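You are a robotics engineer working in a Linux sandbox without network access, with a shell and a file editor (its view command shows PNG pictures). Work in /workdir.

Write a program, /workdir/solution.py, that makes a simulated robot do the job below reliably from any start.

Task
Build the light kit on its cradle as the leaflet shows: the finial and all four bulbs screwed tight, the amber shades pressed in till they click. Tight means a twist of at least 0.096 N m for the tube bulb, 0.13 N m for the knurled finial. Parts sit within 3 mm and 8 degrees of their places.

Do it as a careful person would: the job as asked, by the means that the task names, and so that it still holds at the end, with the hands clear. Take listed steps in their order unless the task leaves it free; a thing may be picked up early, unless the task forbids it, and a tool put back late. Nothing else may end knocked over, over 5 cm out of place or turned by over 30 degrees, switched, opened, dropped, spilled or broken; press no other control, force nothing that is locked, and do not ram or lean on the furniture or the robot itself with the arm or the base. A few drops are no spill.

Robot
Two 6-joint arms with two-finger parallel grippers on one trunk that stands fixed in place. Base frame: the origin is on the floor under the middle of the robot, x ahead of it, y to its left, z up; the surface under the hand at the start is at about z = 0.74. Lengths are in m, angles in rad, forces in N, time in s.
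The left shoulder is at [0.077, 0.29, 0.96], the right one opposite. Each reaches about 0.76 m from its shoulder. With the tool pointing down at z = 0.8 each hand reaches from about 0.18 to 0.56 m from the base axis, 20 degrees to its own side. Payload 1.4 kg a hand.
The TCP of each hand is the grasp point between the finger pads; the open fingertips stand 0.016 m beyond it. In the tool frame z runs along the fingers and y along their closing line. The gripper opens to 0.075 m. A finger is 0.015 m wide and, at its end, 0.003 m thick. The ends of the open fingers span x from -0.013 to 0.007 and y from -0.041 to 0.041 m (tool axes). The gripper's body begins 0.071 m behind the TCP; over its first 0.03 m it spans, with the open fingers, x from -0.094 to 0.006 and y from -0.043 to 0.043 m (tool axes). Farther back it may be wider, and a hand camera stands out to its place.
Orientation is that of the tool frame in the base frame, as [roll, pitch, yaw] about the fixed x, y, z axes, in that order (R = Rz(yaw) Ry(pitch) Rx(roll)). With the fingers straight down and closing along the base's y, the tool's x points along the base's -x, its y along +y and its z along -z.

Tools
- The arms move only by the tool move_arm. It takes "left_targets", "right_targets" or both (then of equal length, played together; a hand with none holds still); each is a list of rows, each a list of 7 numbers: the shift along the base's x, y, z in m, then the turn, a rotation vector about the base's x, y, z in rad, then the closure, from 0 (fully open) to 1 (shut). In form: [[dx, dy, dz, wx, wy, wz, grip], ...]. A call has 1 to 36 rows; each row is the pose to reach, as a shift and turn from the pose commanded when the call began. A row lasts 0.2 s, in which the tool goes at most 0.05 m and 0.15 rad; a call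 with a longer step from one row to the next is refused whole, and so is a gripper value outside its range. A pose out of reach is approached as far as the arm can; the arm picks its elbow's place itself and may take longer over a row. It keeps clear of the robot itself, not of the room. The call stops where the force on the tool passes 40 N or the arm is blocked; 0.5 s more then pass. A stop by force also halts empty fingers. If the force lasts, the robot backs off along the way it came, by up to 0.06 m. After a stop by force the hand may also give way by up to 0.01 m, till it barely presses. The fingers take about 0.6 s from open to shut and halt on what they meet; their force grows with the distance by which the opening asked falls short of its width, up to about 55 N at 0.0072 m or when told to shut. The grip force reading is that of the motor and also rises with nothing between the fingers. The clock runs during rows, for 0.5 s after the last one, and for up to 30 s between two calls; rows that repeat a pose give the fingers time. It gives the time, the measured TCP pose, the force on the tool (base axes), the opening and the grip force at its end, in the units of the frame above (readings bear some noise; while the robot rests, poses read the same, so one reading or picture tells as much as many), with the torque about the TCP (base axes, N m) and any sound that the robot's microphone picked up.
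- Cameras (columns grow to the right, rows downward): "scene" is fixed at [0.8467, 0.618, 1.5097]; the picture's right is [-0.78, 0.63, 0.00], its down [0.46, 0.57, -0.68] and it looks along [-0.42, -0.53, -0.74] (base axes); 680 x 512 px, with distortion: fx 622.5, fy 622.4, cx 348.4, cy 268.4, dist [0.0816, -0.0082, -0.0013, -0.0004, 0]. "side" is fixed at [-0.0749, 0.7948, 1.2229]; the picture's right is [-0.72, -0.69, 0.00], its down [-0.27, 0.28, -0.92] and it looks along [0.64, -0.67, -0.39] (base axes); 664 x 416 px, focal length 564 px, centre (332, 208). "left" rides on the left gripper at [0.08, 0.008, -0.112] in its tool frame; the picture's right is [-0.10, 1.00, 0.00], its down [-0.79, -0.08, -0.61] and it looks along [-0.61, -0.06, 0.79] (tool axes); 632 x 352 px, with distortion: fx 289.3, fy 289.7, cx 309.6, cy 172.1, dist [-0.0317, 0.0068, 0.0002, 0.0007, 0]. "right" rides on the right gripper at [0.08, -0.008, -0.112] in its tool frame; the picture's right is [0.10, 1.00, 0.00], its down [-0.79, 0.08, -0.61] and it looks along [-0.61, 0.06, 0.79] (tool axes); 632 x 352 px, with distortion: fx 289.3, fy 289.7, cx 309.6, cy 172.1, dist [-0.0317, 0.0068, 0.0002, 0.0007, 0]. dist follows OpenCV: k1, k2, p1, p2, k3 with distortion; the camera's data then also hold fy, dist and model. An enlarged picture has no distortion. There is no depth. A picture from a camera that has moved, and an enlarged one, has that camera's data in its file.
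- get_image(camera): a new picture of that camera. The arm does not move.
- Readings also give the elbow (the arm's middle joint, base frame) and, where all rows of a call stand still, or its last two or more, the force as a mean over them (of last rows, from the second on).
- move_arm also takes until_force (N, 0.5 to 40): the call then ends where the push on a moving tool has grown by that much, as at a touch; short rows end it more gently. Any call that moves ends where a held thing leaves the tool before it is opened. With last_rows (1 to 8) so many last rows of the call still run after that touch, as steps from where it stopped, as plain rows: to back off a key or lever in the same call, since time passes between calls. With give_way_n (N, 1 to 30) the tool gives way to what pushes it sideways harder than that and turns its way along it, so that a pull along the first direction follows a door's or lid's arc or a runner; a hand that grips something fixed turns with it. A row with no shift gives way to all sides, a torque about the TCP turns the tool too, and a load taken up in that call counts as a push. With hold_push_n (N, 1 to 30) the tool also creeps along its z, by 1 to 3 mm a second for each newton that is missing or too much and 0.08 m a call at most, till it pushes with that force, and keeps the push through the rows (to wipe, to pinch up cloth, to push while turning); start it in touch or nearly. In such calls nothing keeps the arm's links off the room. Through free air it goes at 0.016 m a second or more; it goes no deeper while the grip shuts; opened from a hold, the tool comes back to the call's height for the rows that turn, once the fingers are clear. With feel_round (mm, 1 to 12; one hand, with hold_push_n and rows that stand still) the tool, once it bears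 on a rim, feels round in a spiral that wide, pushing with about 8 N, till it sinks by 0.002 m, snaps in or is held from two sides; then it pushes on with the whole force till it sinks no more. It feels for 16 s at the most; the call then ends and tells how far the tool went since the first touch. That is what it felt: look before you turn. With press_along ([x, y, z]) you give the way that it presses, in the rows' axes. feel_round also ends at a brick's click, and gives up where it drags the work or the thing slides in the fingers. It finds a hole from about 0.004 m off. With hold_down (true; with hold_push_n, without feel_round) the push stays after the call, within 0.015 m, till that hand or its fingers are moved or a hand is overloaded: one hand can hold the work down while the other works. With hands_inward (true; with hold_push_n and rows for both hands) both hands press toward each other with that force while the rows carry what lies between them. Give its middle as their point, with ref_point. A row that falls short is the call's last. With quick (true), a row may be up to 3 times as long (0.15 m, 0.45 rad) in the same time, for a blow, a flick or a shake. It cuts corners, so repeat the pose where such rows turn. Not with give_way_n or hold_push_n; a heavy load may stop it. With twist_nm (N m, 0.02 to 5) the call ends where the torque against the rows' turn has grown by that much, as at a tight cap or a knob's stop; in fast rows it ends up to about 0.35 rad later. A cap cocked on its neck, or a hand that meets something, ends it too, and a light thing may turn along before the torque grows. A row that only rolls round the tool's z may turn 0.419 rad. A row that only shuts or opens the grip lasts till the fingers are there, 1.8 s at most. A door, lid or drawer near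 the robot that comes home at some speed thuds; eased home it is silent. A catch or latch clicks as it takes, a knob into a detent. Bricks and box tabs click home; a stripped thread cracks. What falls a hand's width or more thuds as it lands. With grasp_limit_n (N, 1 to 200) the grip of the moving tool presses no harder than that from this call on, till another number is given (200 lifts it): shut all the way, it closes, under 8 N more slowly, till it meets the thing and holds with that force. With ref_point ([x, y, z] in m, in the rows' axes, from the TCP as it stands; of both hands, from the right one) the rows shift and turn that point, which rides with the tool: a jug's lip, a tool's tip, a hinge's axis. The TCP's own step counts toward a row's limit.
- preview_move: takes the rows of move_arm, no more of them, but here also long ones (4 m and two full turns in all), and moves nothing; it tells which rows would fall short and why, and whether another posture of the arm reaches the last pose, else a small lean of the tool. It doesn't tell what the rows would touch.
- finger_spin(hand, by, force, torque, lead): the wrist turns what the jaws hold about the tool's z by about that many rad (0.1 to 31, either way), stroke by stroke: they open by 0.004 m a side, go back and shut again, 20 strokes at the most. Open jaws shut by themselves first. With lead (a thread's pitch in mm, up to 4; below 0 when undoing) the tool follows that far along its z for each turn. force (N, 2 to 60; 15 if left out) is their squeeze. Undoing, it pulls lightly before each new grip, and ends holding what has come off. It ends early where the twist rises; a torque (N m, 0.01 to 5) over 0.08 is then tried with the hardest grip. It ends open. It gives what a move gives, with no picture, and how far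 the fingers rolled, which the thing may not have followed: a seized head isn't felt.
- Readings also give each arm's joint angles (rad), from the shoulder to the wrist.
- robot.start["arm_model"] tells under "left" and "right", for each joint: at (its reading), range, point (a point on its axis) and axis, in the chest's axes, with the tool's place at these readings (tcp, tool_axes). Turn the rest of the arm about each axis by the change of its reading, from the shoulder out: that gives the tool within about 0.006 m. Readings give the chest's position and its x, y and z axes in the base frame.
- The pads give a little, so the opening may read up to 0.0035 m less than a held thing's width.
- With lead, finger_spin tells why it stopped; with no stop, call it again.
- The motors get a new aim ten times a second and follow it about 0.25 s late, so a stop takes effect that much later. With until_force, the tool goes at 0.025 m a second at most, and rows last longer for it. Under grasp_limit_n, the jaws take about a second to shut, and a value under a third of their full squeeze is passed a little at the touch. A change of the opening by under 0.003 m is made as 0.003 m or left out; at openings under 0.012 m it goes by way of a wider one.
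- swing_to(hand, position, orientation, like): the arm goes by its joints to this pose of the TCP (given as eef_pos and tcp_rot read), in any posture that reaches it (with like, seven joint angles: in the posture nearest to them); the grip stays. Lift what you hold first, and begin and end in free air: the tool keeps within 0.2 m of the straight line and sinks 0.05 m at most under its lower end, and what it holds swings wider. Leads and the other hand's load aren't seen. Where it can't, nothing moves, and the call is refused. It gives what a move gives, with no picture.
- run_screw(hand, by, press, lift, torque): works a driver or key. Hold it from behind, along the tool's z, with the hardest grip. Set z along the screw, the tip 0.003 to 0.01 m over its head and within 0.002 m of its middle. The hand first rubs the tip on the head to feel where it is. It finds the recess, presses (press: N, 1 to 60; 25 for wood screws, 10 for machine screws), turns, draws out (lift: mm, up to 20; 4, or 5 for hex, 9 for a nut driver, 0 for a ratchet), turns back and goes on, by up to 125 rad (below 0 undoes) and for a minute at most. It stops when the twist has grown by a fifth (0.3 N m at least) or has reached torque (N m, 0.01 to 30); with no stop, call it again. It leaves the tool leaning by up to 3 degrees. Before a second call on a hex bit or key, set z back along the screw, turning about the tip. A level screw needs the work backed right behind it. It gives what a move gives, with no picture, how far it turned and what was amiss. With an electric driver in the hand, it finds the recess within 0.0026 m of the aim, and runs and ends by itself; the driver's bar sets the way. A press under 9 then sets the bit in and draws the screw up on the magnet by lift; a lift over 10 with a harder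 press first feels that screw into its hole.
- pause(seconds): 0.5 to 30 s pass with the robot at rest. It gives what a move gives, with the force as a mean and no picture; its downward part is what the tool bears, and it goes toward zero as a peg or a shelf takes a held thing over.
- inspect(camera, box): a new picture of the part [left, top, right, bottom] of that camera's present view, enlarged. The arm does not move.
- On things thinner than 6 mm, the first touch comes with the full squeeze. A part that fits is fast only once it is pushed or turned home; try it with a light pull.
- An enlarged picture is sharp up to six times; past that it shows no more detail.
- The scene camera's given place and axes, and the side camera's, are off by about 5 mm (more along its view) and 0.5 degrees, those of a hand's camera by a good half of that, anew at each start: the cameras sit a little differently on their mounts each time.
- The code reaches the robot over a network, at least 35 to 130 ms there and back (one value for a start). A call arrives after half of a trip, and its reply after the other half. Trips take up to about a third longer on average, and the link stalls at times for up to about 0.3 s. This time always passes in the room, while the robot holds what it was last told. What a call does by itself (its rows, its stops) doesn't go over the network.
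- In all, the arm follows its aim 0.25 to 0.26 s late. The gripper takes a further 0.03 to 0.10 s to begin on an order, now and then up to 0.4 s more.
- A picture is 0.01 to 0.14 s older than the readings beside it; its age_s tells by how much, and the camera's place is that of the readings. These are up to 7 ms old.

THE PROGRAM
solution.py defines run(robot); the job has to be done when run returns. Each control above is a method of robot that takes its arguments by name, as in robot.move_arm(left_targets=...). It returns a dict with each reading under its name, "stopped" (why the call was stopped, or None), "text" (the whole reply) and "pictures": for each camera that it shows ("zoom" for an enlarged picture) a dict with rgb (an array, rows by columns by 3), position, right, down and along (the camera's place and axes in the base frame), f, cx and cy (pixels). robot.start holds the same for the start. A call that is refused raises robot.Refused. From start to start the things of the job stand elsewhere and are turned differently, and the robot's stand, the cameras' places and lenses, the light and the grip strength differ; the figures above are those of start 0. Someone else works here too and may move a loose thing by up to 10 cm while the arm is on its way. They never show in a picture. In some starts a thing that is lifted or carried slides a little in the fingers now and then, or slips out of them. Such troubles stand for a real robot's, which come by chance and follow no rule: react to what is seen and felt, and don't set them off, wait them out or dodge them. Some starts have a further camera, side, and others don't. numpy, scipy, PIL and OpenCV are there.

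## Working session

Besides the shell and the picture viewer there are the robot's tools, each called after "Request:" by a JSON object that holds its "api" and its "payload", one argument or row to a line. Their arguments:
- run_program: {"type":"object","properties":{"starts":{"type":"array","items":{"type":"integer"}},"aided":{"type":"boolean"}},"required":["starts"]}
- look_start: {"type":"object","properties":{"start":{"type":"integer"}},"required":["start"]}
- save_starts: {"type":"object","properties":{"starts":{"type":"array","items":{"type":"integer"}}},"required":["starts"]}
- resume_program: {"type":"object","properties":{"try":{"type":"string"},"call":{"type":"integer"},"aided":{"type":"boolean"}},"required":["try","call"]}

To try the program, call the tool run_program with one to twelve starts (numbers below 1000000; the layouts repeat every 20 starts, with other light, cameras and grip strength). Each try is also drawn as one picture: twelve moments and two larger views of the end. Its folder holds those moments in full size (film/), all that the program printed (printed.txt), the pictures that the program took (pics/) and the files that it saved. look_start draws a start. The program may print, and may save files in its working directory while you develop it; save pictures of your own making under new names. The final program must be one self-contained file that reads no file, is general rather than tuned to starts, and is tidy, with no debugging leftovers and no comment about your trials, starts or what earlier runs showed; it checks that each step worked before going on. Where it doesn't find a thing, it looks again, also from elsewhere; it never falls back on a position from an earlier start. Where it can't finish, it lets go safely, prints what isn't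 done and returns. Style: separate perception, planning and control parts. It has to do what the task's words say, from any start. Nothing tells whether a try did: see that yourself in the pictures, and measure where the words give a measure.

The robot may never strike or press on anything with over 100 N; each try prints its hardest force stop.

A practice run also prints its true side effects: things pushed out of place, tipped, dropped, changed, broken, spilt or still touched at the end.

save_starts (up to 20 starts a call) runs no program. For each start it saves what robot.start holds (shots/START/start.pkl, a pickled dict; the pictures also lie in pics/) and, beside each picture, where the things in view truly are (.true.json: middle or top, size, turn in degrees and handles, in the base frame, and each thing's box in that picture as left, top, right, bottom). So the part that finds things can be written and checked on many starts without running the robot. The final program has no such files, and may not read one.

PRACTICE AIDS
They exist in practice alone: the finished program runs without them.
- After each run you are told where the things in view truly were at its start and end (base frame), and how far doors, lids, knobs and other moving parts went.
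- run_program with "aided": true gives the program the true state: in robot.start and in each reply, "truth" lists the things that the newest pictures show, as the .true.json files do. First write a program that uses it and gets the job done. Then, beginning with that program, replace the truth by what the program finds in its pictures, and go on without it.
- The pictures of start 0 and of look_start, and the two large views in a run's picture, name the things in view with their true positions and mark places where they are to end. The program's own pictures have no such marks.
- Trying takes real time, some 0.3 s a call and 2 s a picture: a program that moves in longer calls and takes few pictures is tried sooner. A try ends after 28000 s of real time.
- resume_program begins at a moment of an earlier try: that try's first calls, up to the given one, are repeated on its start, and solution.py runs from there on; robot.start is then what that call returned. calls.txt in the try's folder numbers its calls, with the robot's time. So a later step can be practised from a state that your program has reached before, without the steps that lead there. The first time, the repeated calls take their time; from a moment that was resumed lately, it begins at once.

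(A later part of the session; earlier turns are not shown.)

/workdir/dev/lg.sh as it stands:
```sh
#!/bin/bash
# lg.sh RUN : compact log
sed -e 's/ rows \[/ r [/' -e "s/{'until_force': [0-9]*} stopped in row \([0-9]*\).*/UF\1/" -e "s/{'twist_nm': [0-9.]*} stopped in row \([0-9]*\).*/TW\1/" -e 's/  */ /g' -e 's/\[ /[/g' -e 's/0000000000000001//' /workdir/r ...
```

```bash
cd /workdir; dev/lg.sh 028_start67 190 | awk '/DROP finial/{f=1} f{print} /GIVE UP/{if(f)exit}' | grep -v -e rivals -e ' line ' | head -42; echo; dev/lg.sh 028_start65 190 | awk '/DROP neck/{f=1} f{print} /Done: neck/{if(f)exit}' | grep -v -e rival -e ' line ' -e ' lean ' -e UF | head -44
```

```text
[131 133s] DROP finial [-125. -8. 93.]
[132 136s] heard 
Setback: injected
[138 140s] rival finial [-139. 13. 11.] [-0.96 0.28 0. ] 0.63 0.46
[138 140s] rival finial [-146. 15. 0.] [0. 0. 1.] 0.43 0.33
[138 140s] lean finial [-140. 13. 15.] [-0.96 0.28 -0.02] 0.63 0.46
[138 140s] lean finial [-153. 15. 4.] [0.22 0.23 0.95] 0.32 0.38
[138 140s] fitted #51 finial [-139.5 13. 13.5] tilt [-0.92 0.27 -0.28] sup 0.95
[138 140s] missing []
[138 140s] PLAN board[-147. -66. 11.][-0.5 -0.9 0. ] left [-140. 13.][-0.92 0.27 -0.28] c1.34 h9 l-100 b8 -17/6 60/-10 [-180. -180.]
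[141 157s] seen #52 finial [-139.2 13. 13.4] tilt [-0.91 0.27 -0.32] sup 0.88
[145 160s] seen #53 finial [-138.8 12.9 13.2] tilt [-0.91 0.27 -0.32] sup 0.55
[150 164s] held #54 finial [-142.5 14.8 46.2] tilt [-0.9 0.27 -0.34] sup 0.78
[162 175s] over #56 finial [-147.3 -65.7 16.1] tilt [-0.5 -0.87 0. ] sup 0.89
[164 177s] down #56 finial [-143.9 -67.3 11.5] tilt [-0.5 -0.87 -0. ] sup 0.89
[167 179s] JUMP finial 0.34>0.06 [0. -6. 0. 0. 0. 0.]
[168 179s] seen #57 finial [-145.7 -70.3 8.6] tilt [-0.5 -0.86 -0.14] sup 0.75
Setback: no finial is within reach
[174 186s] rival finial [-143. -72. 11.] [-0.67 -0.74 0. ] 0.55 0.71
[174 186s] rival finial [-149. -79. 0.] [0. 0. 1.] 0.44 0.60
[174 186s] rival finial [-149. -89. 11.] [-0. 1. 0.] 0.18 0.46
[174 186s] lean finial [-144. -72. 10.] [-0.71 -0.67 0.19] 0.60 0.74
[174 186s] lean finial [-149. -84. 5.] [-0.18 0.55 0.81] 0.48 0.61
[174 186s] fitted #59 finial [-143. -73.3 7.9] tilt [-0.71 -0.68 0.17] sup 0.62
[174 186s] missing []
[174 186s] PLAN finial left [-143. -73.][-0.71 -0.68 0.17] c2.19 h9 l45 b12 -136/-35 -15/45 [-100. 65.]
[177 196s] seen #60 finial [-144.6 -72.1 8.6] tilt [-0.66 -0.74 0.13] sup 0.50
[181 200s] seen #61 finial [-145.1 -71.6 8.1] tilt [-0.62 -0.78 0.13] sup 0.47
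[188 205s] look 62 left 441 pts 0.68 finial0.20
[188 205s] held #62 finial [-149.2 -68.1 42.6] tilt [-0.61 -0.78 0.13] sup 0.20
[191 215s] JUMP finial 0.22>0.07 [0. 0. -4. 0. 0. 0.]
[199 220s] over #64 finial [-0.3 -0.5 103.5] tilt [-0.2 -0.1] sup 0.72
[200 222s] l 2 r [-1.38 -7.91 118.87] F [0.5 -0.7 0. ] T [0. 0.03 -0.01] w 21.0 g 53 UF2
[201 223s] l 1 r [-1.57 -7.91 118.87] F [0.5 0.7 0.5] T [0.02 0.02 0.02] w 21.0 g 53 UF1
[201 223s] down #64 finial [2.3 -1. 99. ] tilt [-0.9 0.3] sup 0.72
[208 228s] over #66 finial [-0. -1.8 104.2] tilt [-0. 0.1] sup 0.69
[209 229s] l 2 r [-4.82 -6.52 119.6 ] F [-0.2 0.1 0. ] T [0.01 0.01 0.03] w 21.0 g 53 UF2
[210 230s] l 1 r [-4.27 -6.64 118.9 ] F [0.4 -0.1 -0.5] T [-0.01 -0.01 0. ] w 21.0 g 53 UF1
[210 230s] down #66 finial [-0.8 0.3 99.3] tilt [-0.1 -0.7] sup 0.69
[222 239s] unsettled [-0.47 0.42 -0.17 -0.66 2. 1.28] [-1.79 -0.17 -2.35 9.62 8.02 -7.25]
[222 239s] over #68 finial [0.5 -0.4 102.7] tilt [-0.1 -0. ] sup 0.70
[223 240s] l 2 r [-2.89 -5.77 119.16] F [0.2 0.7 0.5] T [0.02 0.03 0.01] w 21.0 g 53 UF2

[122 148s] DROP neck [-133. 34. 42.]
[123 151s] heard 
Setback: injected
[129 155s] fitted #49 neck [-125.5 49.1 8.5] tilt [0.21 -0.98 -0. ] sup 0.90
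[129 155s] missing []
[129 155s] PLAN board[-145. -173. 9.][-0.9 -0.5 0. ] left [-126. 49.][0.21 -0.98 -0. ] c1.30 h13 l90 b9 -78/-0 -150/-0 [0. 0.]
[132 172s] seen #50 neck [-125.6 49.1 8.4] tilt [0.21 -0.98 0. ] sup 0.83
[136 175s] seen #51 neck [-125.5 49. 8.4] tilt [0.21 -0.98 0. ] sup 0.95
[141 180s] held #52 neck [-129.2 51. 43.2] tilt [0.2 -0.98 -0.01] sup 0.96
[150 191s] over #54 neck [-145.6 -173.6 16.6] tilt [-0.86 -0.5 -0. ] sup 0.93
[151 192s] down #54 neck [-143.8 -177.2 8.9] tilt [-0.87 -0.5 -0. ] sup 0.93
[154 195s] JUMP neck 0.30>0.15 [2. -2. 0. 0. 0. 0.]
[155 195s] seen #55 neck [-143.1 -175.3 8.5] tilt [-0.87 -0.5 0. ] sup 0.92
[155 195s] PLAN neck left [-143. -175.][-0.87 -0.5 0. ] c1.87 h13 l45 b14 -150/-45 -15/45 [-60. 65.]
[158 199s] seen #56 neck [-143. -175.3 8.4] tilt [-0.87 -0.5 -0.01] sup 0.81
[162 202s] look 57 left 537 pts 0.76 bulb0.19
[162 202s] seen #57 neck [-142.7 -175. 8.2] tilt [-0.87 -0.5 -0.03] sup 0.75
[167 208s] unsettled [0.09 3.17 -4.09 13.32 11.11 4.64] [-1.2 15.99 -27.34 24.41 50.73 18.79]
[171 211s] look 58 left 485 pts 0.76 bulb0.23
[171 211s] held #58 neck [-142.8 -163. 18.8] tilt [-0.87 -0.5 0.01] sup 0.71
[183 226s] over #60 neck [0.1 -1. 103.1] tilt [0.1 0.2] sup 1.00
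[187 232s] down #60 neck [7. -2.8 89.9] tilt [-1. 0.2] sup 1.00
[195 238s] over #62 neck [-1.8 -0. 104. ] tilt [-0.3 0.3] sup 0.72
[197 241s] down #62 neck [6. -2. 90.8] tilt [-2.3 0.8] sup 0.72
[205 247s] over #64 neck [-0.1 0.2 103.2] tilt [-0.3 0.1] sup 0.76
[207 250s] down #64 neck [2.9 -0.8 91.1] tilt [-0.9 0.1] sup 0.76
[215 255s] over #66 neck [-3.8 0.6 102.3] tilt [-0.1 0.2] sup 0.87
[217 258s] down #66 neck [0.5 -0.2 91.7] tilt [-1.1 0.4] sup 0.87
[227 265s] over #68 neck [1. -1.1 102. ] tilt [0.1 0.1] sup 0.94
[232 272s] down #68 neck [9.6 -3.7 77.2] tilt [-2. 0.9] sup 0.94
Setback: the neck doesn't go down onto the neck
[238 281s] look 69 left 535 pts 0.68 neck0.11
[248 290s] over #70 neck [-142.5 -175.7 15.1] tilt [-0.87 -0.49 -0.04] sup 0.30
[249 292s] down #70 neck [-141. -175.6 17.7] tilt [-0.87 -0.49 -0.06] sup 0.30
[262 301s] unsettled [0.34 1.72 -2.4 8.53 9.98 9.34] [0.04 8.26 -21.04 0.86 46.36 12.16]
[262 301s] over #72 neck [-141.5 -176.3 15.7] tilt [-0.87 -0.49 -0.03] sup 0.40
[263 302s] down #72 neck [-141.1 -176.5 17.8] tilt [-0.87 -0.49 -0.04] sup 0.40
[266 303s] look 73 left 484 pts 0.67 bulb0.25
[269 306s] over #74 neck [-142.6 -174.5 14.8] tilt [-0.86 -0.5 -0.02] sup 0.46
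[270 307s] down #74 neck [-141.8 -174.7 16.6] tilt [-0.86 -0.5 -0.03] sup 0.46
[279 313s] over #76 neck [-140.8 -173.8 12.7] tilt [-0.87 -0.49 -0.02] sup 0.50
[280 314s] down #76 neck [-140.6 -174.1 13.2] tilt [-0.87 -0.49 -0.02] sup 0.50
[288 319s] over #78 neck [-144. -176.8 13. ] tilt [-0.87 -0.49 -0.03] sup 0.54
[290 321s] down #78 neck [-144.3 -177.2 11.5] tilt [-0.87 -0.49 -0.04] sup 0.54
```

```bash
cd /workdir; wc -l dev/s*.py
```

```text
   109 dev/s1_base.py
   189 dev/s2_models.py
   473 dev/s3_vision.py
   533 dev/s4_belief.py
   401 dev/s5_plan.py
   168 dev/s6_control.py
   293 dev/s7_job.py
    10 dev/show.py
    12 dev/sv.py
  2188 total
```

```bash
cd /workdir; cat dev/s6_control.py
```

```text
# ============================================================================
# Control
# ============================================================================


class Setback(Exception):
    """A step went wrong in a way that another attempt may mend."""


class Hand:
    """Moves one hand to true poses in the kit's frame."""
    FREE = np.zeros(3)
    ROWS = 24       # in one call, so that it turns by less than half a turn

    def __init__(self, robot, scene, name):
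        self.robot, self.scene, self.name, self.arm = robot, scene, name, scene.arms[name]
        self.closure, self.reply = 0.0, robot.start
        self.part = None                # what it carries
        self.load = self.FREE           # the force on the tool for which the present command allows
        self.shortfall = np.zeros(6)    # how much further it was told to go than it went

    @property
    def pose(self):
        return self.arm.tool.pose

    @property
    def twist(self):
        """The torque, in N m, with which the hand turns something clockwise as seen from above."""
        return self.reply[self.name + "_ft_torque"][2]

    @property
    def heard(self):
        return str(self.reply.get("heard", ""))

    def send(self, shifts, **options):
        """Plays rows of six numbers with the present grip; tells why they were stopped, or None."""
        rows, before = [[*map(float, shift), self.closure] for shift in shifts], self.arm.joints.reading
        self.reply = self.robot.move_arm(**{self.name + "_targets": rows}, **options)
        self.scene.read(self.reply)
        self.shortfall = self.shortfall + shifts[-1] - gap(before, self.arm.joints.reading)
        stop = self.reply["stopped"]
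        DEV.moved(self, rows, options)  # DEV
        if stop:
            self.load, self.shortfall = self.FREE, np.zeros(6)
        if self.part and ("left the tool" in (stop or "") or self.arm.opening < self.part.shape.radius / 2):
            raise Setback(f"the {self.part.kind} left the fingers")
        return stop

    def follow(self, poses, loads=None, **options):
        """Goes through poses, one a row, bearing a force at each; tells why it was stopped, or None."""
        loads = np.broadcast_to(self.FREE if loads is None else loads, (len(poses), 3))
        poses = within_limits(self.arm, poses)
        commands = short_steps(self.arm.commands_for(np.concatenate([[self.pose], poses]), np.vstack([self.load, loads])))
        self.load = loads[-1]
        for first in range(0, len(commands) - 1, self.ROWS):
            stop = self.send([gap(commands[first], T) for T in commands[first + 1:first + 1 + self.ROWS]], **options)
            if stop:
                return stop
        return None

    def glide(self, goal, **options):
        """Goes straight to a pose."""
        return self.follow(pace([self.pose, goal], 0.015, 0.1), **options)

    def travel(self, goal):
        """Goes to a pose over everything that stands in between."""
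        points, relief = hand_points(self.arm.opening), Relief(self.scene.without(self.part), 15 * MM)
        relief.top = np.maximum(relief.top, max((SHAPES[kind].height for kind in self.scene.missing()), default=TABLE))
        if self.part:
            points = np.vstack([points, carry(inv(self.pose), self.part.points)])
            route = plan_carrying(self.arm, self.part, goal, points, relief)
        else:
            route = plan_route(self.pose, goal, points, relief)
        stop = self.follow(pace(route, 0.03, 0.12))
        if stop:
            raise Setback(f"the {self.name} hand was {stop}")

    def settle(self, goal, sideways, upward):
        """Corrects the soft arm's place till it is near enough to a pose; fails if something is in its way."""
        self.shortfall = np.zeros(6)
        for _ in range(6):
            error = gap(self.pose, goal)
            if norm(error[:2]) < sideways and abs(error[2]) < upward and norm(error[3:5]) < 1.2 * DEG:
                return
            if norm(self.shortfall[:3]) > 30 * MM:
                break
            self.glide(goal)
        error = gap(self.pose, goal)
        DEV.say('unsettled', error * 1000, self.shortfall * 1000)  # DEV
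        if norm(error[:2]) > sideways + 2 * MM or abs(error[2]) > upward + 3 * MM:
            self.ease()
            raise Setback(f"the {self.name} hand doesn't get to its place")

    def ease(self):
        """Takes back the part of its last commands that the hand couldn't follow."""
        rows = 1 + int(max(norm(self.shortfall[:3]) / 0.03, norm(self.shortfall[3:]) / 0.1))
        self.send(np.outer(np.arange(1, rows + 1) / rows, -self.shortfall))
        self.shortfall = np.zeros(6)

    def lower(self, goal):
        """Goes down to a pose, or till the hand meets something."""
        for _ in range(4):
            height, self.shortfall = self.pose[2, 3], np.zeros(6)
            if not self.glide(goal, until_force=4) and self.shortfall[2] < -3 * MM:
                self.shortfall *= (0, 0, 0.7, 0, 0, 0)
                self.ease()
            if self.pose[2, 3] < goal[2, 3] + 7 * MM or self.pose[2, 3] > height - MM:
                return

    def press(self, force):
        """Pushes down on what it holds, up to a force in N, and lets up again, without leaving its place.

        The push leans a little with the fingers, which spares the soft wrist.
        """
        outward = unit((self.pose[:3, 3] - self.arm.shoulder) * (1, 1, 0))
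        way = UP - 0.45 * (self.pose[:3, 2] @ outward) * outward
        levels = np.arange(force, 0, -0.5)
        commands = self.arm.commands_for(np.array([self.pose] * len(levels)), np.outer(levels, way))
        peak = next(level for level, T in zip(levels, commands) if norm(gap(commands[-1], T)[:3]) < 0.19)
        shares = np.r_[np.linspace(0, 1, 14)[1:], 1, np.linspace(1, 0, 10)]
        DEV.say('press', peak)  # DEV
        self.follow(np.array([self.pose] * len(shares)), np.outer(shares * peak, way))

    def screw_poses(self, place, angles):
        """The poses that follow the thread of a place clockwise by some angles."""
        drops = np.outer(angles * THREADS[place.kind][0] / (2 * np.pi), UP)
        return shifted(hinge(place.foot, -np.outer(angles, UP)) @ self.pose, -drops)

    def turn_screw(self, place, last_yaw, push=0.0):
        """Turns what it holds clockwise as far as a yaw, pushing with some N; tells whether it met resistance."""
        angle = yaw_of(self.pose) - last_yaw
        poses = self.screw_poses(place, np.linspace(0, angle, 2 + int(abs(angle) / 0.125))[1:])
        stop = self.follow(poses, push * UP, twist_nm=0.14)
        if push and not stop:
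            self.follow(self.pose[None])
        return bool(stop) or self.twist > 0.14

    def tighten(self, place, last_yaw):
        """Turns on in small steps till the twist is well over what is tight; gives the highest twist felt."""
        highest = 0
        for _ in range(14):
            if highest > THREADS[place.kind][1] + 0.2 or yaw_of(self.pose) < last_yaw - 5 * DEG:
                break
            self.follow(self.screw_poses(place, np.array([3, 3]) * DEG))
            highest = max(highest, self.twist)
            print('%.2f' % self.twist, end=' ')  # DEV
        return highest

    def set_opening(self, width):
        """Sets the opening for the next move."""
        self.closure = float(np.clip(1 - width / 0.075, 0, 1))

    def open(self, width):
        self.part = None
        self.set_opening(width)
        self.send(np.zeros((1, 6)))

    def holds(self, kind):
        """Whether the opening is that of fingers shut on a part of some kind."""
        return self.closure == 1 and -7 * MM < self.arm.opening - 2 * SHAPES[kind].radius < 2 * MM

    def squeeze(self, kind):
        self.closure = 1.0
        self.send(np.zeros((1, 6)), grasp_limit_n=GRIPS[kind].force)
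        if not self.holds(kind):
            raise Setback(f"the fingers missed the {kind}")
```

```bash
cd /workdir; cat dev/s5_plan.py
```

```text
# ============================================================================
# Planning
# ============================================================================


@dataclass
class Grip:
    """How a kind of part is held."""
    heights: tuple      # mm above its foot at which the pads may meet it, the best first
    floor: float        # mm above its foot under which the fingers stay
    force: float        # N


GRIPS = dict(cap=Grip((5, 3), 1.5, 20), neck=Grip((13,), 3, 18), finial=Grip((9,), 1.5, 60), cup=Grip((8, 4.5), 1.5, 18),
             sleeve=Grip((24, 12), 16, 15), bulb=Grip((46, 58, 35), 25, 20), shade=Grip((78, 65), 30, 45))
FINGER_ROOM = 7 * MM
MAX_LEAN = 56 * DEG     # of the fingers, from straight down
THREADS = dict(finial=(1.33 * MM, 0.13), bulb=(2.55 * MM, 0.096))     # pitch, and the twist in N m that is tight
ANGLES = np.arange(-180, 180, 5) * DEG


@dataclass(eq=False)
class Place:
    """Where a part belongs."""
    name: str
    kind: str
    home: np.ndarray        # the part's pose when it is home
    rest: float             # height at which its foot comes to rest, before it is screwed or pressed home
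    entries: np.ndarray     # heights at which its foot has to go over or into something
    part: Thing = None      # the part that sits there

    @property
    def foot(self):
        return self.home[:3, 3]

    def at(self, height):
        return shifted(self.home, UP * (height - self.foot[2]))


def leaflet():
    """The places in the order in which they are filled; far sockets first, since the hand reaches over the near ones."""
    centre = {"": 0 * UP}
    sockets = dict(zip(("far right ", "far left ", "near right ", "near left "), SOCKET_SPOTS))
    return [Place(name + kind, kind, pose(p=spot + UP * home * MM), rest * MM, np.array(entries) * MM)
            for kind, spots, home, rest, entries in (
                ("cap", centre, 52, 52, [97.5]), ("neck", centre, 66, 66, [97.5]), ("finial", centre, 88, 95.5, [97.5]),
                ("cup", sockets, 46, 46, [83.8]), ("sleeve", sockets, 48.2, 48.2, [83.8]),
                ("bulb", sockets, 69, 76.2, [83.8]), ("shade", sockets, 48, 49.2, [146, 59]))
            for name, spot in spots.items()]


def spare_place(kind, at):
    """A place on the board; a part that stands there may have to go onto its stand."""
    stand = SHAPES[STANDS[kind]].height if kind in STANDS and at[2, 2] > 0.9 else -1
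    return Place("board", kind, at, at[2, 3], np.array([max(at[2, 3], stand)]))


@dataclass(frozen=True)
class Hold:
    """How the fingers hold a part: at a height above its foot, and leaning from its axis by an angle."""
    kind: str
    height: float
    lean: float

    def setback(self):
        """How far the TCP stays behind that point, so that the fingertips keep off what the part rests on."""
        axes, shape = hand_axes(0, self.lean), SHAPES[self.kind]
        tips = np.array([(7, 0, 16), (-9, 0, 16)]) * MM @ axes.T
        rests = ((-UP, self.height - GRIPS[self.kind].floor * MM, 0.45), (UP, shape.height - self.height - 1.5 * MM, 0.6),
                 (np.array([np.sign(self.lean), 0, 0]), shape.radius - 1.5 * MM, 0.7))
        return max([0] + [((tips @ down).max() - room) / (down @ axes[:, 2])
                          for down, room, least in rests if down @ axes[:, 2] > least])

    def tool(self, at, spin):
        """The tool's pose about a part at a pose, turned by an angle, or each of several, round the part's axis."""
        axes = hand_axes(spin, self.lean)
        return at @ pose(axes, UP * self.height - axes[..., 2] * self.setback)

    def carrying(self, part, at, spin):
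        """The tool's pose that brings the part between its fingers, as it is seen to sit there, to a pose."""
        axes = self.tool(at, spin)[:3, :3]
        axes = turn(between(axes @ part.local[:3, 2], at[:3, 2])) @ axes
        return pose(axes, at[:3, 3] - axes @ part.local[:3, 3])

    def rise(self, at):
        """How far over its grip the hand waits while it looks at a part at a pose."""
        return Solid(self.kind, at).points[:, 2].max() - carry(at, UP * self.height)[2] + 30 * MM


def open_width(kind):
    return min(2 * (SHAPES[kind].radius + FINGER_ROOM), 0.075)


def wire_points(corners, spacing):
    """Points along the lines between all pairs of corners."""
    return np.vstack([np.linspace(a, b, 2 + int(norm(b - a) / spacing)) for a, b in itertools.combinations(corners, 2)])


def hand_points(opening):
    """Points that stand for the hand, its camera and the wrist, in tool axes."""
    fingers = [wire_points(on_finger(block, side, opening), spacing * MM)
               for block, spacing in zip(FINGER_BLOCKS, (6, 15)) for side in (-1, 1)]
    camera = np.array(list(itertools.product((66, 102), (-24, 24), (-134, -98)))) * MM
    stick = np.array(list(itertools.product((-10, 70), (-14, 14), (-108,)))) * MM
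    palm = np.array(list(itertools.product((-94, 7), (-45, 45), (-71,)))) * MM
    return np.vstack(fingers + [wire_points(corners, 12 * MM) for corners in (camera, stick, palm)])


class Relief:
    """How high things stand over each spot of the table, with their sides pushed out by a margin."""
    CORNER, CELLS = np.array([-0.55, -0.85]), (900, 1700)

    def __init__(self, solids, margin):
        x, y = (self.CORNER[k] + np.arange(self.CELLS[k]) * MM for k in (0, 1))
        self.top = np.full(self.CELLS, TABLE, np.float32)
        (near, right), (far, left) = BOARD.min(0) - margin, BOARD.max(0) + margin
        self.top[np.ix_((x > near) & (x < far), (y > right) & (y < left))] = 0
        self.top[:, (y < right - 0.04) | (y > left + 0.08)] = 0.04
        leaflet = x - (BOARD[:, 0].max() + 0.015 - margin)
        self.top = np.maximum(self.top, np.where(leaflet > 0, np.minimum(0.02 + 2.5 * leaflet, 0.3), TABLE)[:, None],
                              dtype=np.float32)
        discs = []
        for solid in solids:
            r, z = solid.shape.r, solid.shape.z
            share = np.linspace(0, len(r) - 1, 1 + (len(r) - 1) * (1 if solid.upright else 6))
            for radius, height in zip(*(np.interp(share, np.arange(len(r)), values) for values in (r, z))):
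                centre = solid.foot + solid.axis * height
                discs.append((centre[2] + radius * norm(solid.axis[:2]), *centre[:2], radius + margin))
        for top, *centre, radius in sorted(discs):
            cv2.circle(self.top, self.cell(np.array(centre))[::-1].tolist(), round(radius / MM), top, -1)

    def cell(self, spots):
        return np.clip(np.round((spots - self.CORNER) / MM).astype(int), 0, np.array(self.CELLS) - 1)

    def headroom(self, tools, points):
        """How far each of a stack of tool poses could sink before one of its points met something."""
        placed = carry(tools, points)
        cell = self.cell(placed[..., :2])
        return (placed[..., 2] - self.top[cell[..., 0], cell[..., 1]]).min(-1)


def joint_room(arm, tools):
    """How far, in rad, the arm stays from its limits and from a stretched elbow at each of a stack of poses."""
    angles, bend = arm.angles_for(tools)
    low, high = arm.linkage.range.T
    return np.minimum(np.minimum(angles - low, high - angles).min(1), (bend - 0.4) / 2)


def within_limits(arm, tools):
    """A stack of poses, each turned about its TCP as far as is needed to keep the joints off their ends."""
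    low, high = arm.linkage.range.T
    tools = np.array(tools)
    for _ in range(5):
        angles = arm.angles_for(tools)[0]
        excess = angles - np.clip(angles, low + 0.05, high - 0.05)
        for k in np.flatnonzero(excess.any(1)):
            axes = arm.linkage.forward(angles[k])[2] @ arm.foot.pose[:3, :3].T
            tools[k] = moved(tools[k], np.r_[0, 0, 0, -0.6 * excess[k] @ axes])
    return tools


class Room:
    """Tells where a hand that is opened for some kind of part fits in between solids."""

    def __init__(self, kind, solids, margin):
        self.tight, self.wide = Relief(solids, margin), Relief(solids, 10 * MM)
        self.points = hand_points(open_width(kind))
        self.bulk = self.points[self.points[:, 2] < -0.045]
        self.sight = np.outer(np.linspace(0.3, 1, 15), (0.08, 0, -0.112))      # the line from the camera to the fingers

    def costs(self, tools):
        """For a stack of tool poses: up to 1 for lack of room, 1 for a blocked view; inf where the hand doesn't fit."""
        costs = np.where(self.tight.headroom(tools, self.bulk) > 4 * MM, 0.0, np.inf)
        tools, ok = tools[costs == 0], costs == 0
        costs[ok] = np.where(self.tight.headroom(tools, self.points) > 0.5 * MM,
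                             np.clip(1 - self.wide.headroom(tools, self.bulk) / (10 * MM), 0, 1)
                             + (self.tight.headroom(tools, self.sight) < 0), np.inf)
        return costs


class Site:
    """A pose in which a part is taken or set down; `rise` is how far the hand has to go up to get clear of it."""

    def __init__(self, at, room, rise=None):
        self.at, self.room, self.rise, self.known = at, room, rise, {}

    def costs(self, arm, hold):
        """What it costs to work here with each of ANGLES as the spin; inf where it can't be done."""
        if (arm, hold) not in self.known:
            self.known[arm, hold] = costs = np.full(len(ANGLES), np.inf)
            tools = hold.tool(self.at, ANGLES)
            ok = np.flatnonzero((tools[:, 2, 2] < -np.cos(MAX_LEAN)) & (np.abs(tools[:, 2, 1]) < 0.3))
            if len(ok):
                costs[ok] = self.strain(arm, tools[ok], self.rise or hold.rise(self.at))
                costs[costs < np.inf] += self.room.costs(tools[costs < np.inf])
        return self.known[arm, hold]

    @staticmethod
    def strain(arm, tools, rise):
        """How awkward each of a stack of tool poses is for an arm."""
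        room = np.minimum(joint_room(arm, tools), joint_room(arm, shifted(tools, UP * rise)))
        outward = tools[:, :3, 3] - arm.shoulder
        return np.where(room > 0.08, 5 * np.maximum(0.25 - room, 0) + 0.75 * np.arccos(np.clip(-tools[:, 2, 2], 0, 1)) ** 2
                        + 10 * tools[:, 2, 1] ** 2 + 0.3 * (yaw_of(tools) - np.arctan2(outward[:, 1], outward[:, 0])) ** 2,
                        np.inf)


def widest_sweep(costs):
    """The ends of the longest run of spins that can all be used."""
    runs = [list(run) for usable, run in itertools.groupby(range(len(ANGLES)), lambda k: costs[k] < np.inf) if usable]
    run = max(runs, key=len)
    return ANGLES[run[0]], ANGLES[run[-1]]


@dataclass
class Transfer:
    """How one arm takes a part and sets it down."""
    cost: float
    arm: Arm
    hold: Hold
    take_spin: float
    put_spin: float
    sweep: tuple


@functools.cache
def holds_for(kind):
    """The ways to hold a kind of part, each with its cost."""
    holds = {Hold(kind, height * MM, lean): 0.5 * rank + 0.5 * (lean < -DEG)
             for rank, height in enumerate(GRIPS[kind].heights) for lean in ANGLES}
    return {hold: cost for hold, cost in holds.items() if hold.setback < 14.5 * MM}


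def plan_transfers(arms, kind, source, target, screwed=False):
    """All the ways in which some arms can bring a part from one site to another."""
    sites = sorted((source, target), key=lambda site: -len(site.known))
    tilts, plans = [tilt_of(site.at) for site in sites], []
    for arm, (hold, cost) in itertools.product(arms, holds_for(kind).items()):
        if all(abs(abs(hold.lean) - tilt) < MAX_LEAN for tilt in tilts) and \
                all(site.costs(arm, hold).min() < np.inf for site in sites):
            take, put = source.costs(arm, hold), target.costs(arm, hold)
            sweep = widest_sweep(put)
            if not screwed or np.ptp(sweep) > 33 * DEG:
                cost += take.min() + put.min() + (1.5 / np.ptp(sweep) if screwed else 0)
                plans.append(Transfer(cost, arm, hold, ANGLES[take.argmin()], ANGLES[put.argmin()], sweep))
    return plans


def spare_poses(scene, part, lying):
    """Poses in which a part could be left on the board, those between the arms first.

    A flat part isn't laid down, but leant so far that it topples the right way up.
    """
    shape, others = part.shape, scene.without(part)
    midway = np.mean([arm.shoulder for arm in scene.arms.values()], 0) + (0.38, 0, 0)
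    if part.kind == "bulb" and not lying:
        spots = [thing.foot + UP * HOLDER_FLOOR for thing in others if thing.kind == "holder"]
        spots = [spot for spot in spots if scene.has_room(spot, 0.016, [t for t in others if t.kind != "holder"])]
    else:
        radius = part.bound if lying else shape.radius
        spots = grid(BOARD.min(0) + max(radius, 0.03), BOARD.max(0) - max(radius, 0.03), 0.02 if lying else 0.015)
        spots = [spot for spot in spots if scene.has_room(spot, radius + 0.014, others)]
    spots = sorted(spots, key=lambda spot: norm(spot - midway))[:80]
    if not lying:
        return [pose(p=spot) for spot in spots]
    if not shape.flat:
        return [shape.resting(spot, np.pi / 2, direction) for spot in spots for direction in ANGLES[::6]]
    leant = [(spot + turn(direction * UP)[:, 0] * shape.radius * (1.2 - np.cos(tilt)), tilt, direction)
             for tilt in np.array([40, 70, 75, 80]) * DEG for spot in spots for direction in ANGLES[::6]]
    return [shape.resting(*way) for way in leant if scene.has_room(way[0], 0.02, others) and scene.board.covers(way[0], -0.01)]


def plan_supply(scene, place, active, margin):
    """Which loose part to bring where next to fill a place: the part, the place it goes to, and the transfer; or None.

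    A part that can't be brought there in one go is stood on the board first, or laid there the right way round.
    """
    kind, arms, screwed = place.kind, list(scene.arms.values()), place.kind in THREADS
    parts = [part for part in scene.loose(kind) if norm((part.foot - place.foot)[:2]) < 0.03] or scene.loose(kind)
    sources = {part: Site(part.pose, Room(kind, scene.without(part), margin)) for part in parts}
    room = sources[parts[0]].room if len(parts) == 1 else Room(kind, scene.things, margin)
    target = Site(place.at(place.rest), room, place.entries[0] - place.rest + 0.03)
    options = [(plan.cost + 0.3 * (plan.arm is not active) - 3 * norm(part.foot - plan.arm.shoulder), part, place, plan)
               for part in parts for plan in plan_transfers(arms, kind, sources[part], target, screwed)]
    for part in parts:
        if options or all(sources[part].costs(arm, hold).min() == np.inf for arm in arms for hold in holds_for(kind)):
            continue
        stages = {target: 0.0}
        for lying in (False, True):
            onward = dict(list(stages.items())[:7])
            for at in [] if options else spare_poses(scene, part, lying):
                spare = Site(at, sources[part].room)
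                rest = [10 * tilt_of(at)] if lying and part.shape.flat else \
                    [plan.cost + cost for site, cost in onward.items()
                     for plan in plan_transfers(arms, kind, spare, site, screwed and site is target)]
                if rest:
                    stages[spare] = min(rest) + 1
                    options += [(plan.cost + min(rest), part, spare_place(kind, at), plan)
                                for plan in plan_transfers(arms, kind, sources[part], spare)]
                if len({id(option[2].home) for option in options}) >= 8:
                    break
    return min(options, key=lambda option: option[0])[1:] if options else None


def plan_work(scene, place, active, margin):
    """The best way to grip the part at a place in order to screw or press it home, or None."""
    at, room = place.at(place.part.foot[2]), Room(place.kind, scene.without(place.part), margin)
    plans = plan_transfers(scene.arms.values(), place.kind, Site(at, room), Site(at, room, 0.01), place.kind in THREADS)
    return min(plans, key=lambda plan: plan.cost + (plan.arm is not active), default=None)


def yaw_of(tool):
    return np.arctan2(-tool[..., 0, 1], tool[..., 1, 1])


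def blend(start, goal, shares):
    """Poses between two others; the yaw never passes through the backward direction."""
    yaws = yaw_of(start), yaw_of(goal)
    a, b = (turn(-yaw * UP) @ T[:3, :3] for yaw, T in zip(yaws, (start, goal)))
    shares = np.asarray(shares)[:, None]
    axes = turn((yaws[0] + shares * (yaws[1] - yaws[0])) * UP) @ turn(shares * rotvec(b @ a.T)) @ a
    return pose(axes, start[:3, 3] + shares * (goal[:3, 3] - start[:3, 3]))


def plan_route(start, goal, points, relief):
    """Poses that lead straight up from `start`, in a low arch over a relief, and straight down to `goal`."""
    shares = np.linspace(0, 1, 60)
    route = blend(start, goal, shares)
    needed = route[:, 2, 3] + np.maximum(30 * MM - relief.headroom(route, points), 0)
    corners = np.vstack([np.c_[shares, needed], (0.5, -10)])
    arch = np.sort(ConvexHull(corners).vertices)[:-1]
    route[:, 2, 3] = np.interp(shares, *corners[arch].T)
    return np.concatenate([[start], route, [goal]])


def lifting_pose(arm, part, goal, points, relief):
    """The pose, at the present height, from which a carried part is best lifted on its way to a goal.

    It is to go as short a way as it can high up, and over spots where it could fall onto something or off the board.
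    """
    room = cv2.distanceTransform(np.uint8((relief.top >= 0) & (relief.top < 10 * MM)), cv2.DIST_L2, 3) * MM
    start, here = arm.tool.pose, part.middle * (1, 1, 0)
    there = carry(goal @ inv(start), part.middle) * (1, 1, 0)
    low, rise = part.shape.lowest(part.pose), max(goal[2, 3] - start[2, 3], 0)

    def hazard(a, b):
        cell = relief.cell(np.linspace(a, b, 20)[..., :2])
        return np.clip(1 - room[cell[..., 0], cell[..., 1]] / (2 * part.bound), 0.15, 1).mean(0)

    spots = np.vstack([here, grid(BOARD.min(0) + 0.04, BOARD.max(0) - 0.04, 0.02)])
    risks = low * norm(spots - here) * hazard(here, spots) + (low + rise / 2) * rise * hazard(spots, spots) \
        + 0.3 * (low + rise) * norm(there - spots) * hazard(spots, there)
    for spot in spots[np.argsort(risks)[:np.count_nonzero(risks < 0.9 * risks[0])]]:
        via = shifted(start, spot - here)
        if joint_room(arm, np.array([via, shifted(via, UP * rise)])).min() > 0.1 and \
                relief.headroom(blend(start, via, np.linspace(0, 1, 20)), points).min() > 15 * MM:
            return via
    return start


def plan_carrying(arm, part, goal, points, relief):
    """Poses that carry a part low to where it is best lifted, up, and over a relief to a goal."""
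    via = lifting_pose(arm, part, goal, points, relief)
    lifted = shifted(via, UP * (plan_route(via, goal, points, relief)[:, 2, 3].max() - via[2, 3]))
    return np.concatenate([plan_route(arm.tool.pose, via, points, relief)[:-1], plan_route(lifted, goal, points, relief)])


def pace(route, speed, turning):
    """Poses along a route, one for each row: at most `speed` m and `turning` rad apart, slower at its ends."""
    steps = np.array([gap(a, b) for a, b in zip(route, route[1:])])
    clock = np.r_[0, np.cumsum(np.maximum(norm(steps[:, :3]) / speed, norm(steps[:, 3:]) / turning) + 1e-9)]
    rows = np.arange(int(np.ceil(clock[-1] + 1.5 * min(clock[-1] / 2, 1) ** 2)))
    pushes = np.minimum(np.minimum(rows + 1.5, rows[::-1] + 1.5) / 3, 1)
    times = np.cumsum(pushes) / pushes.sum() * clock[-1]
    index = np.minimum(np.searchsorted(clock, times) - 1, len(steps) - 1)
    return np.array([moved(route[k], steps[k] * (t - clock[k]) / (clock[k + 1] - clock[k])) for k, t in zip(index, times)])


def short_steps(poses):
    """The poses, with more put in where a step would be too long for one row."""
    result = poses[:1]
    for a, b in zip(poses, poses[1:]):
        step = gap(a, b)
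        count = 1 + int(max(norm(step[:3]) / 0.045, norm(step[3:]) / 0.14))
        result += [moved(a, step * (k + 1) / count) for k in range(count)]
    return result


def viewpoint(arm, spot, swing=0.0):
    """A pose, high over everything, from which the hand's camera sees a spot on the ground; or None."""
    outward = spot - arm.shoulder
    for margin, back, lean in itertools.product((0.2, 0.1), (0, 0.05, 0.1, 0.2), np.arange(0, 26, 5) * DEG):
        axes = hand_axes(np.arctan2(outward[1], outward[0]) + swing, lean)
        place = spot - axes @ (-0.07, 0, 0.22) - back * unit(outward * (1, 1, 0))
        tool = pose(axes, np.r_[place[:2], 0.21])
        if joint_room(arm, tool[None])[0] > margin:
            return tool
    return None
```

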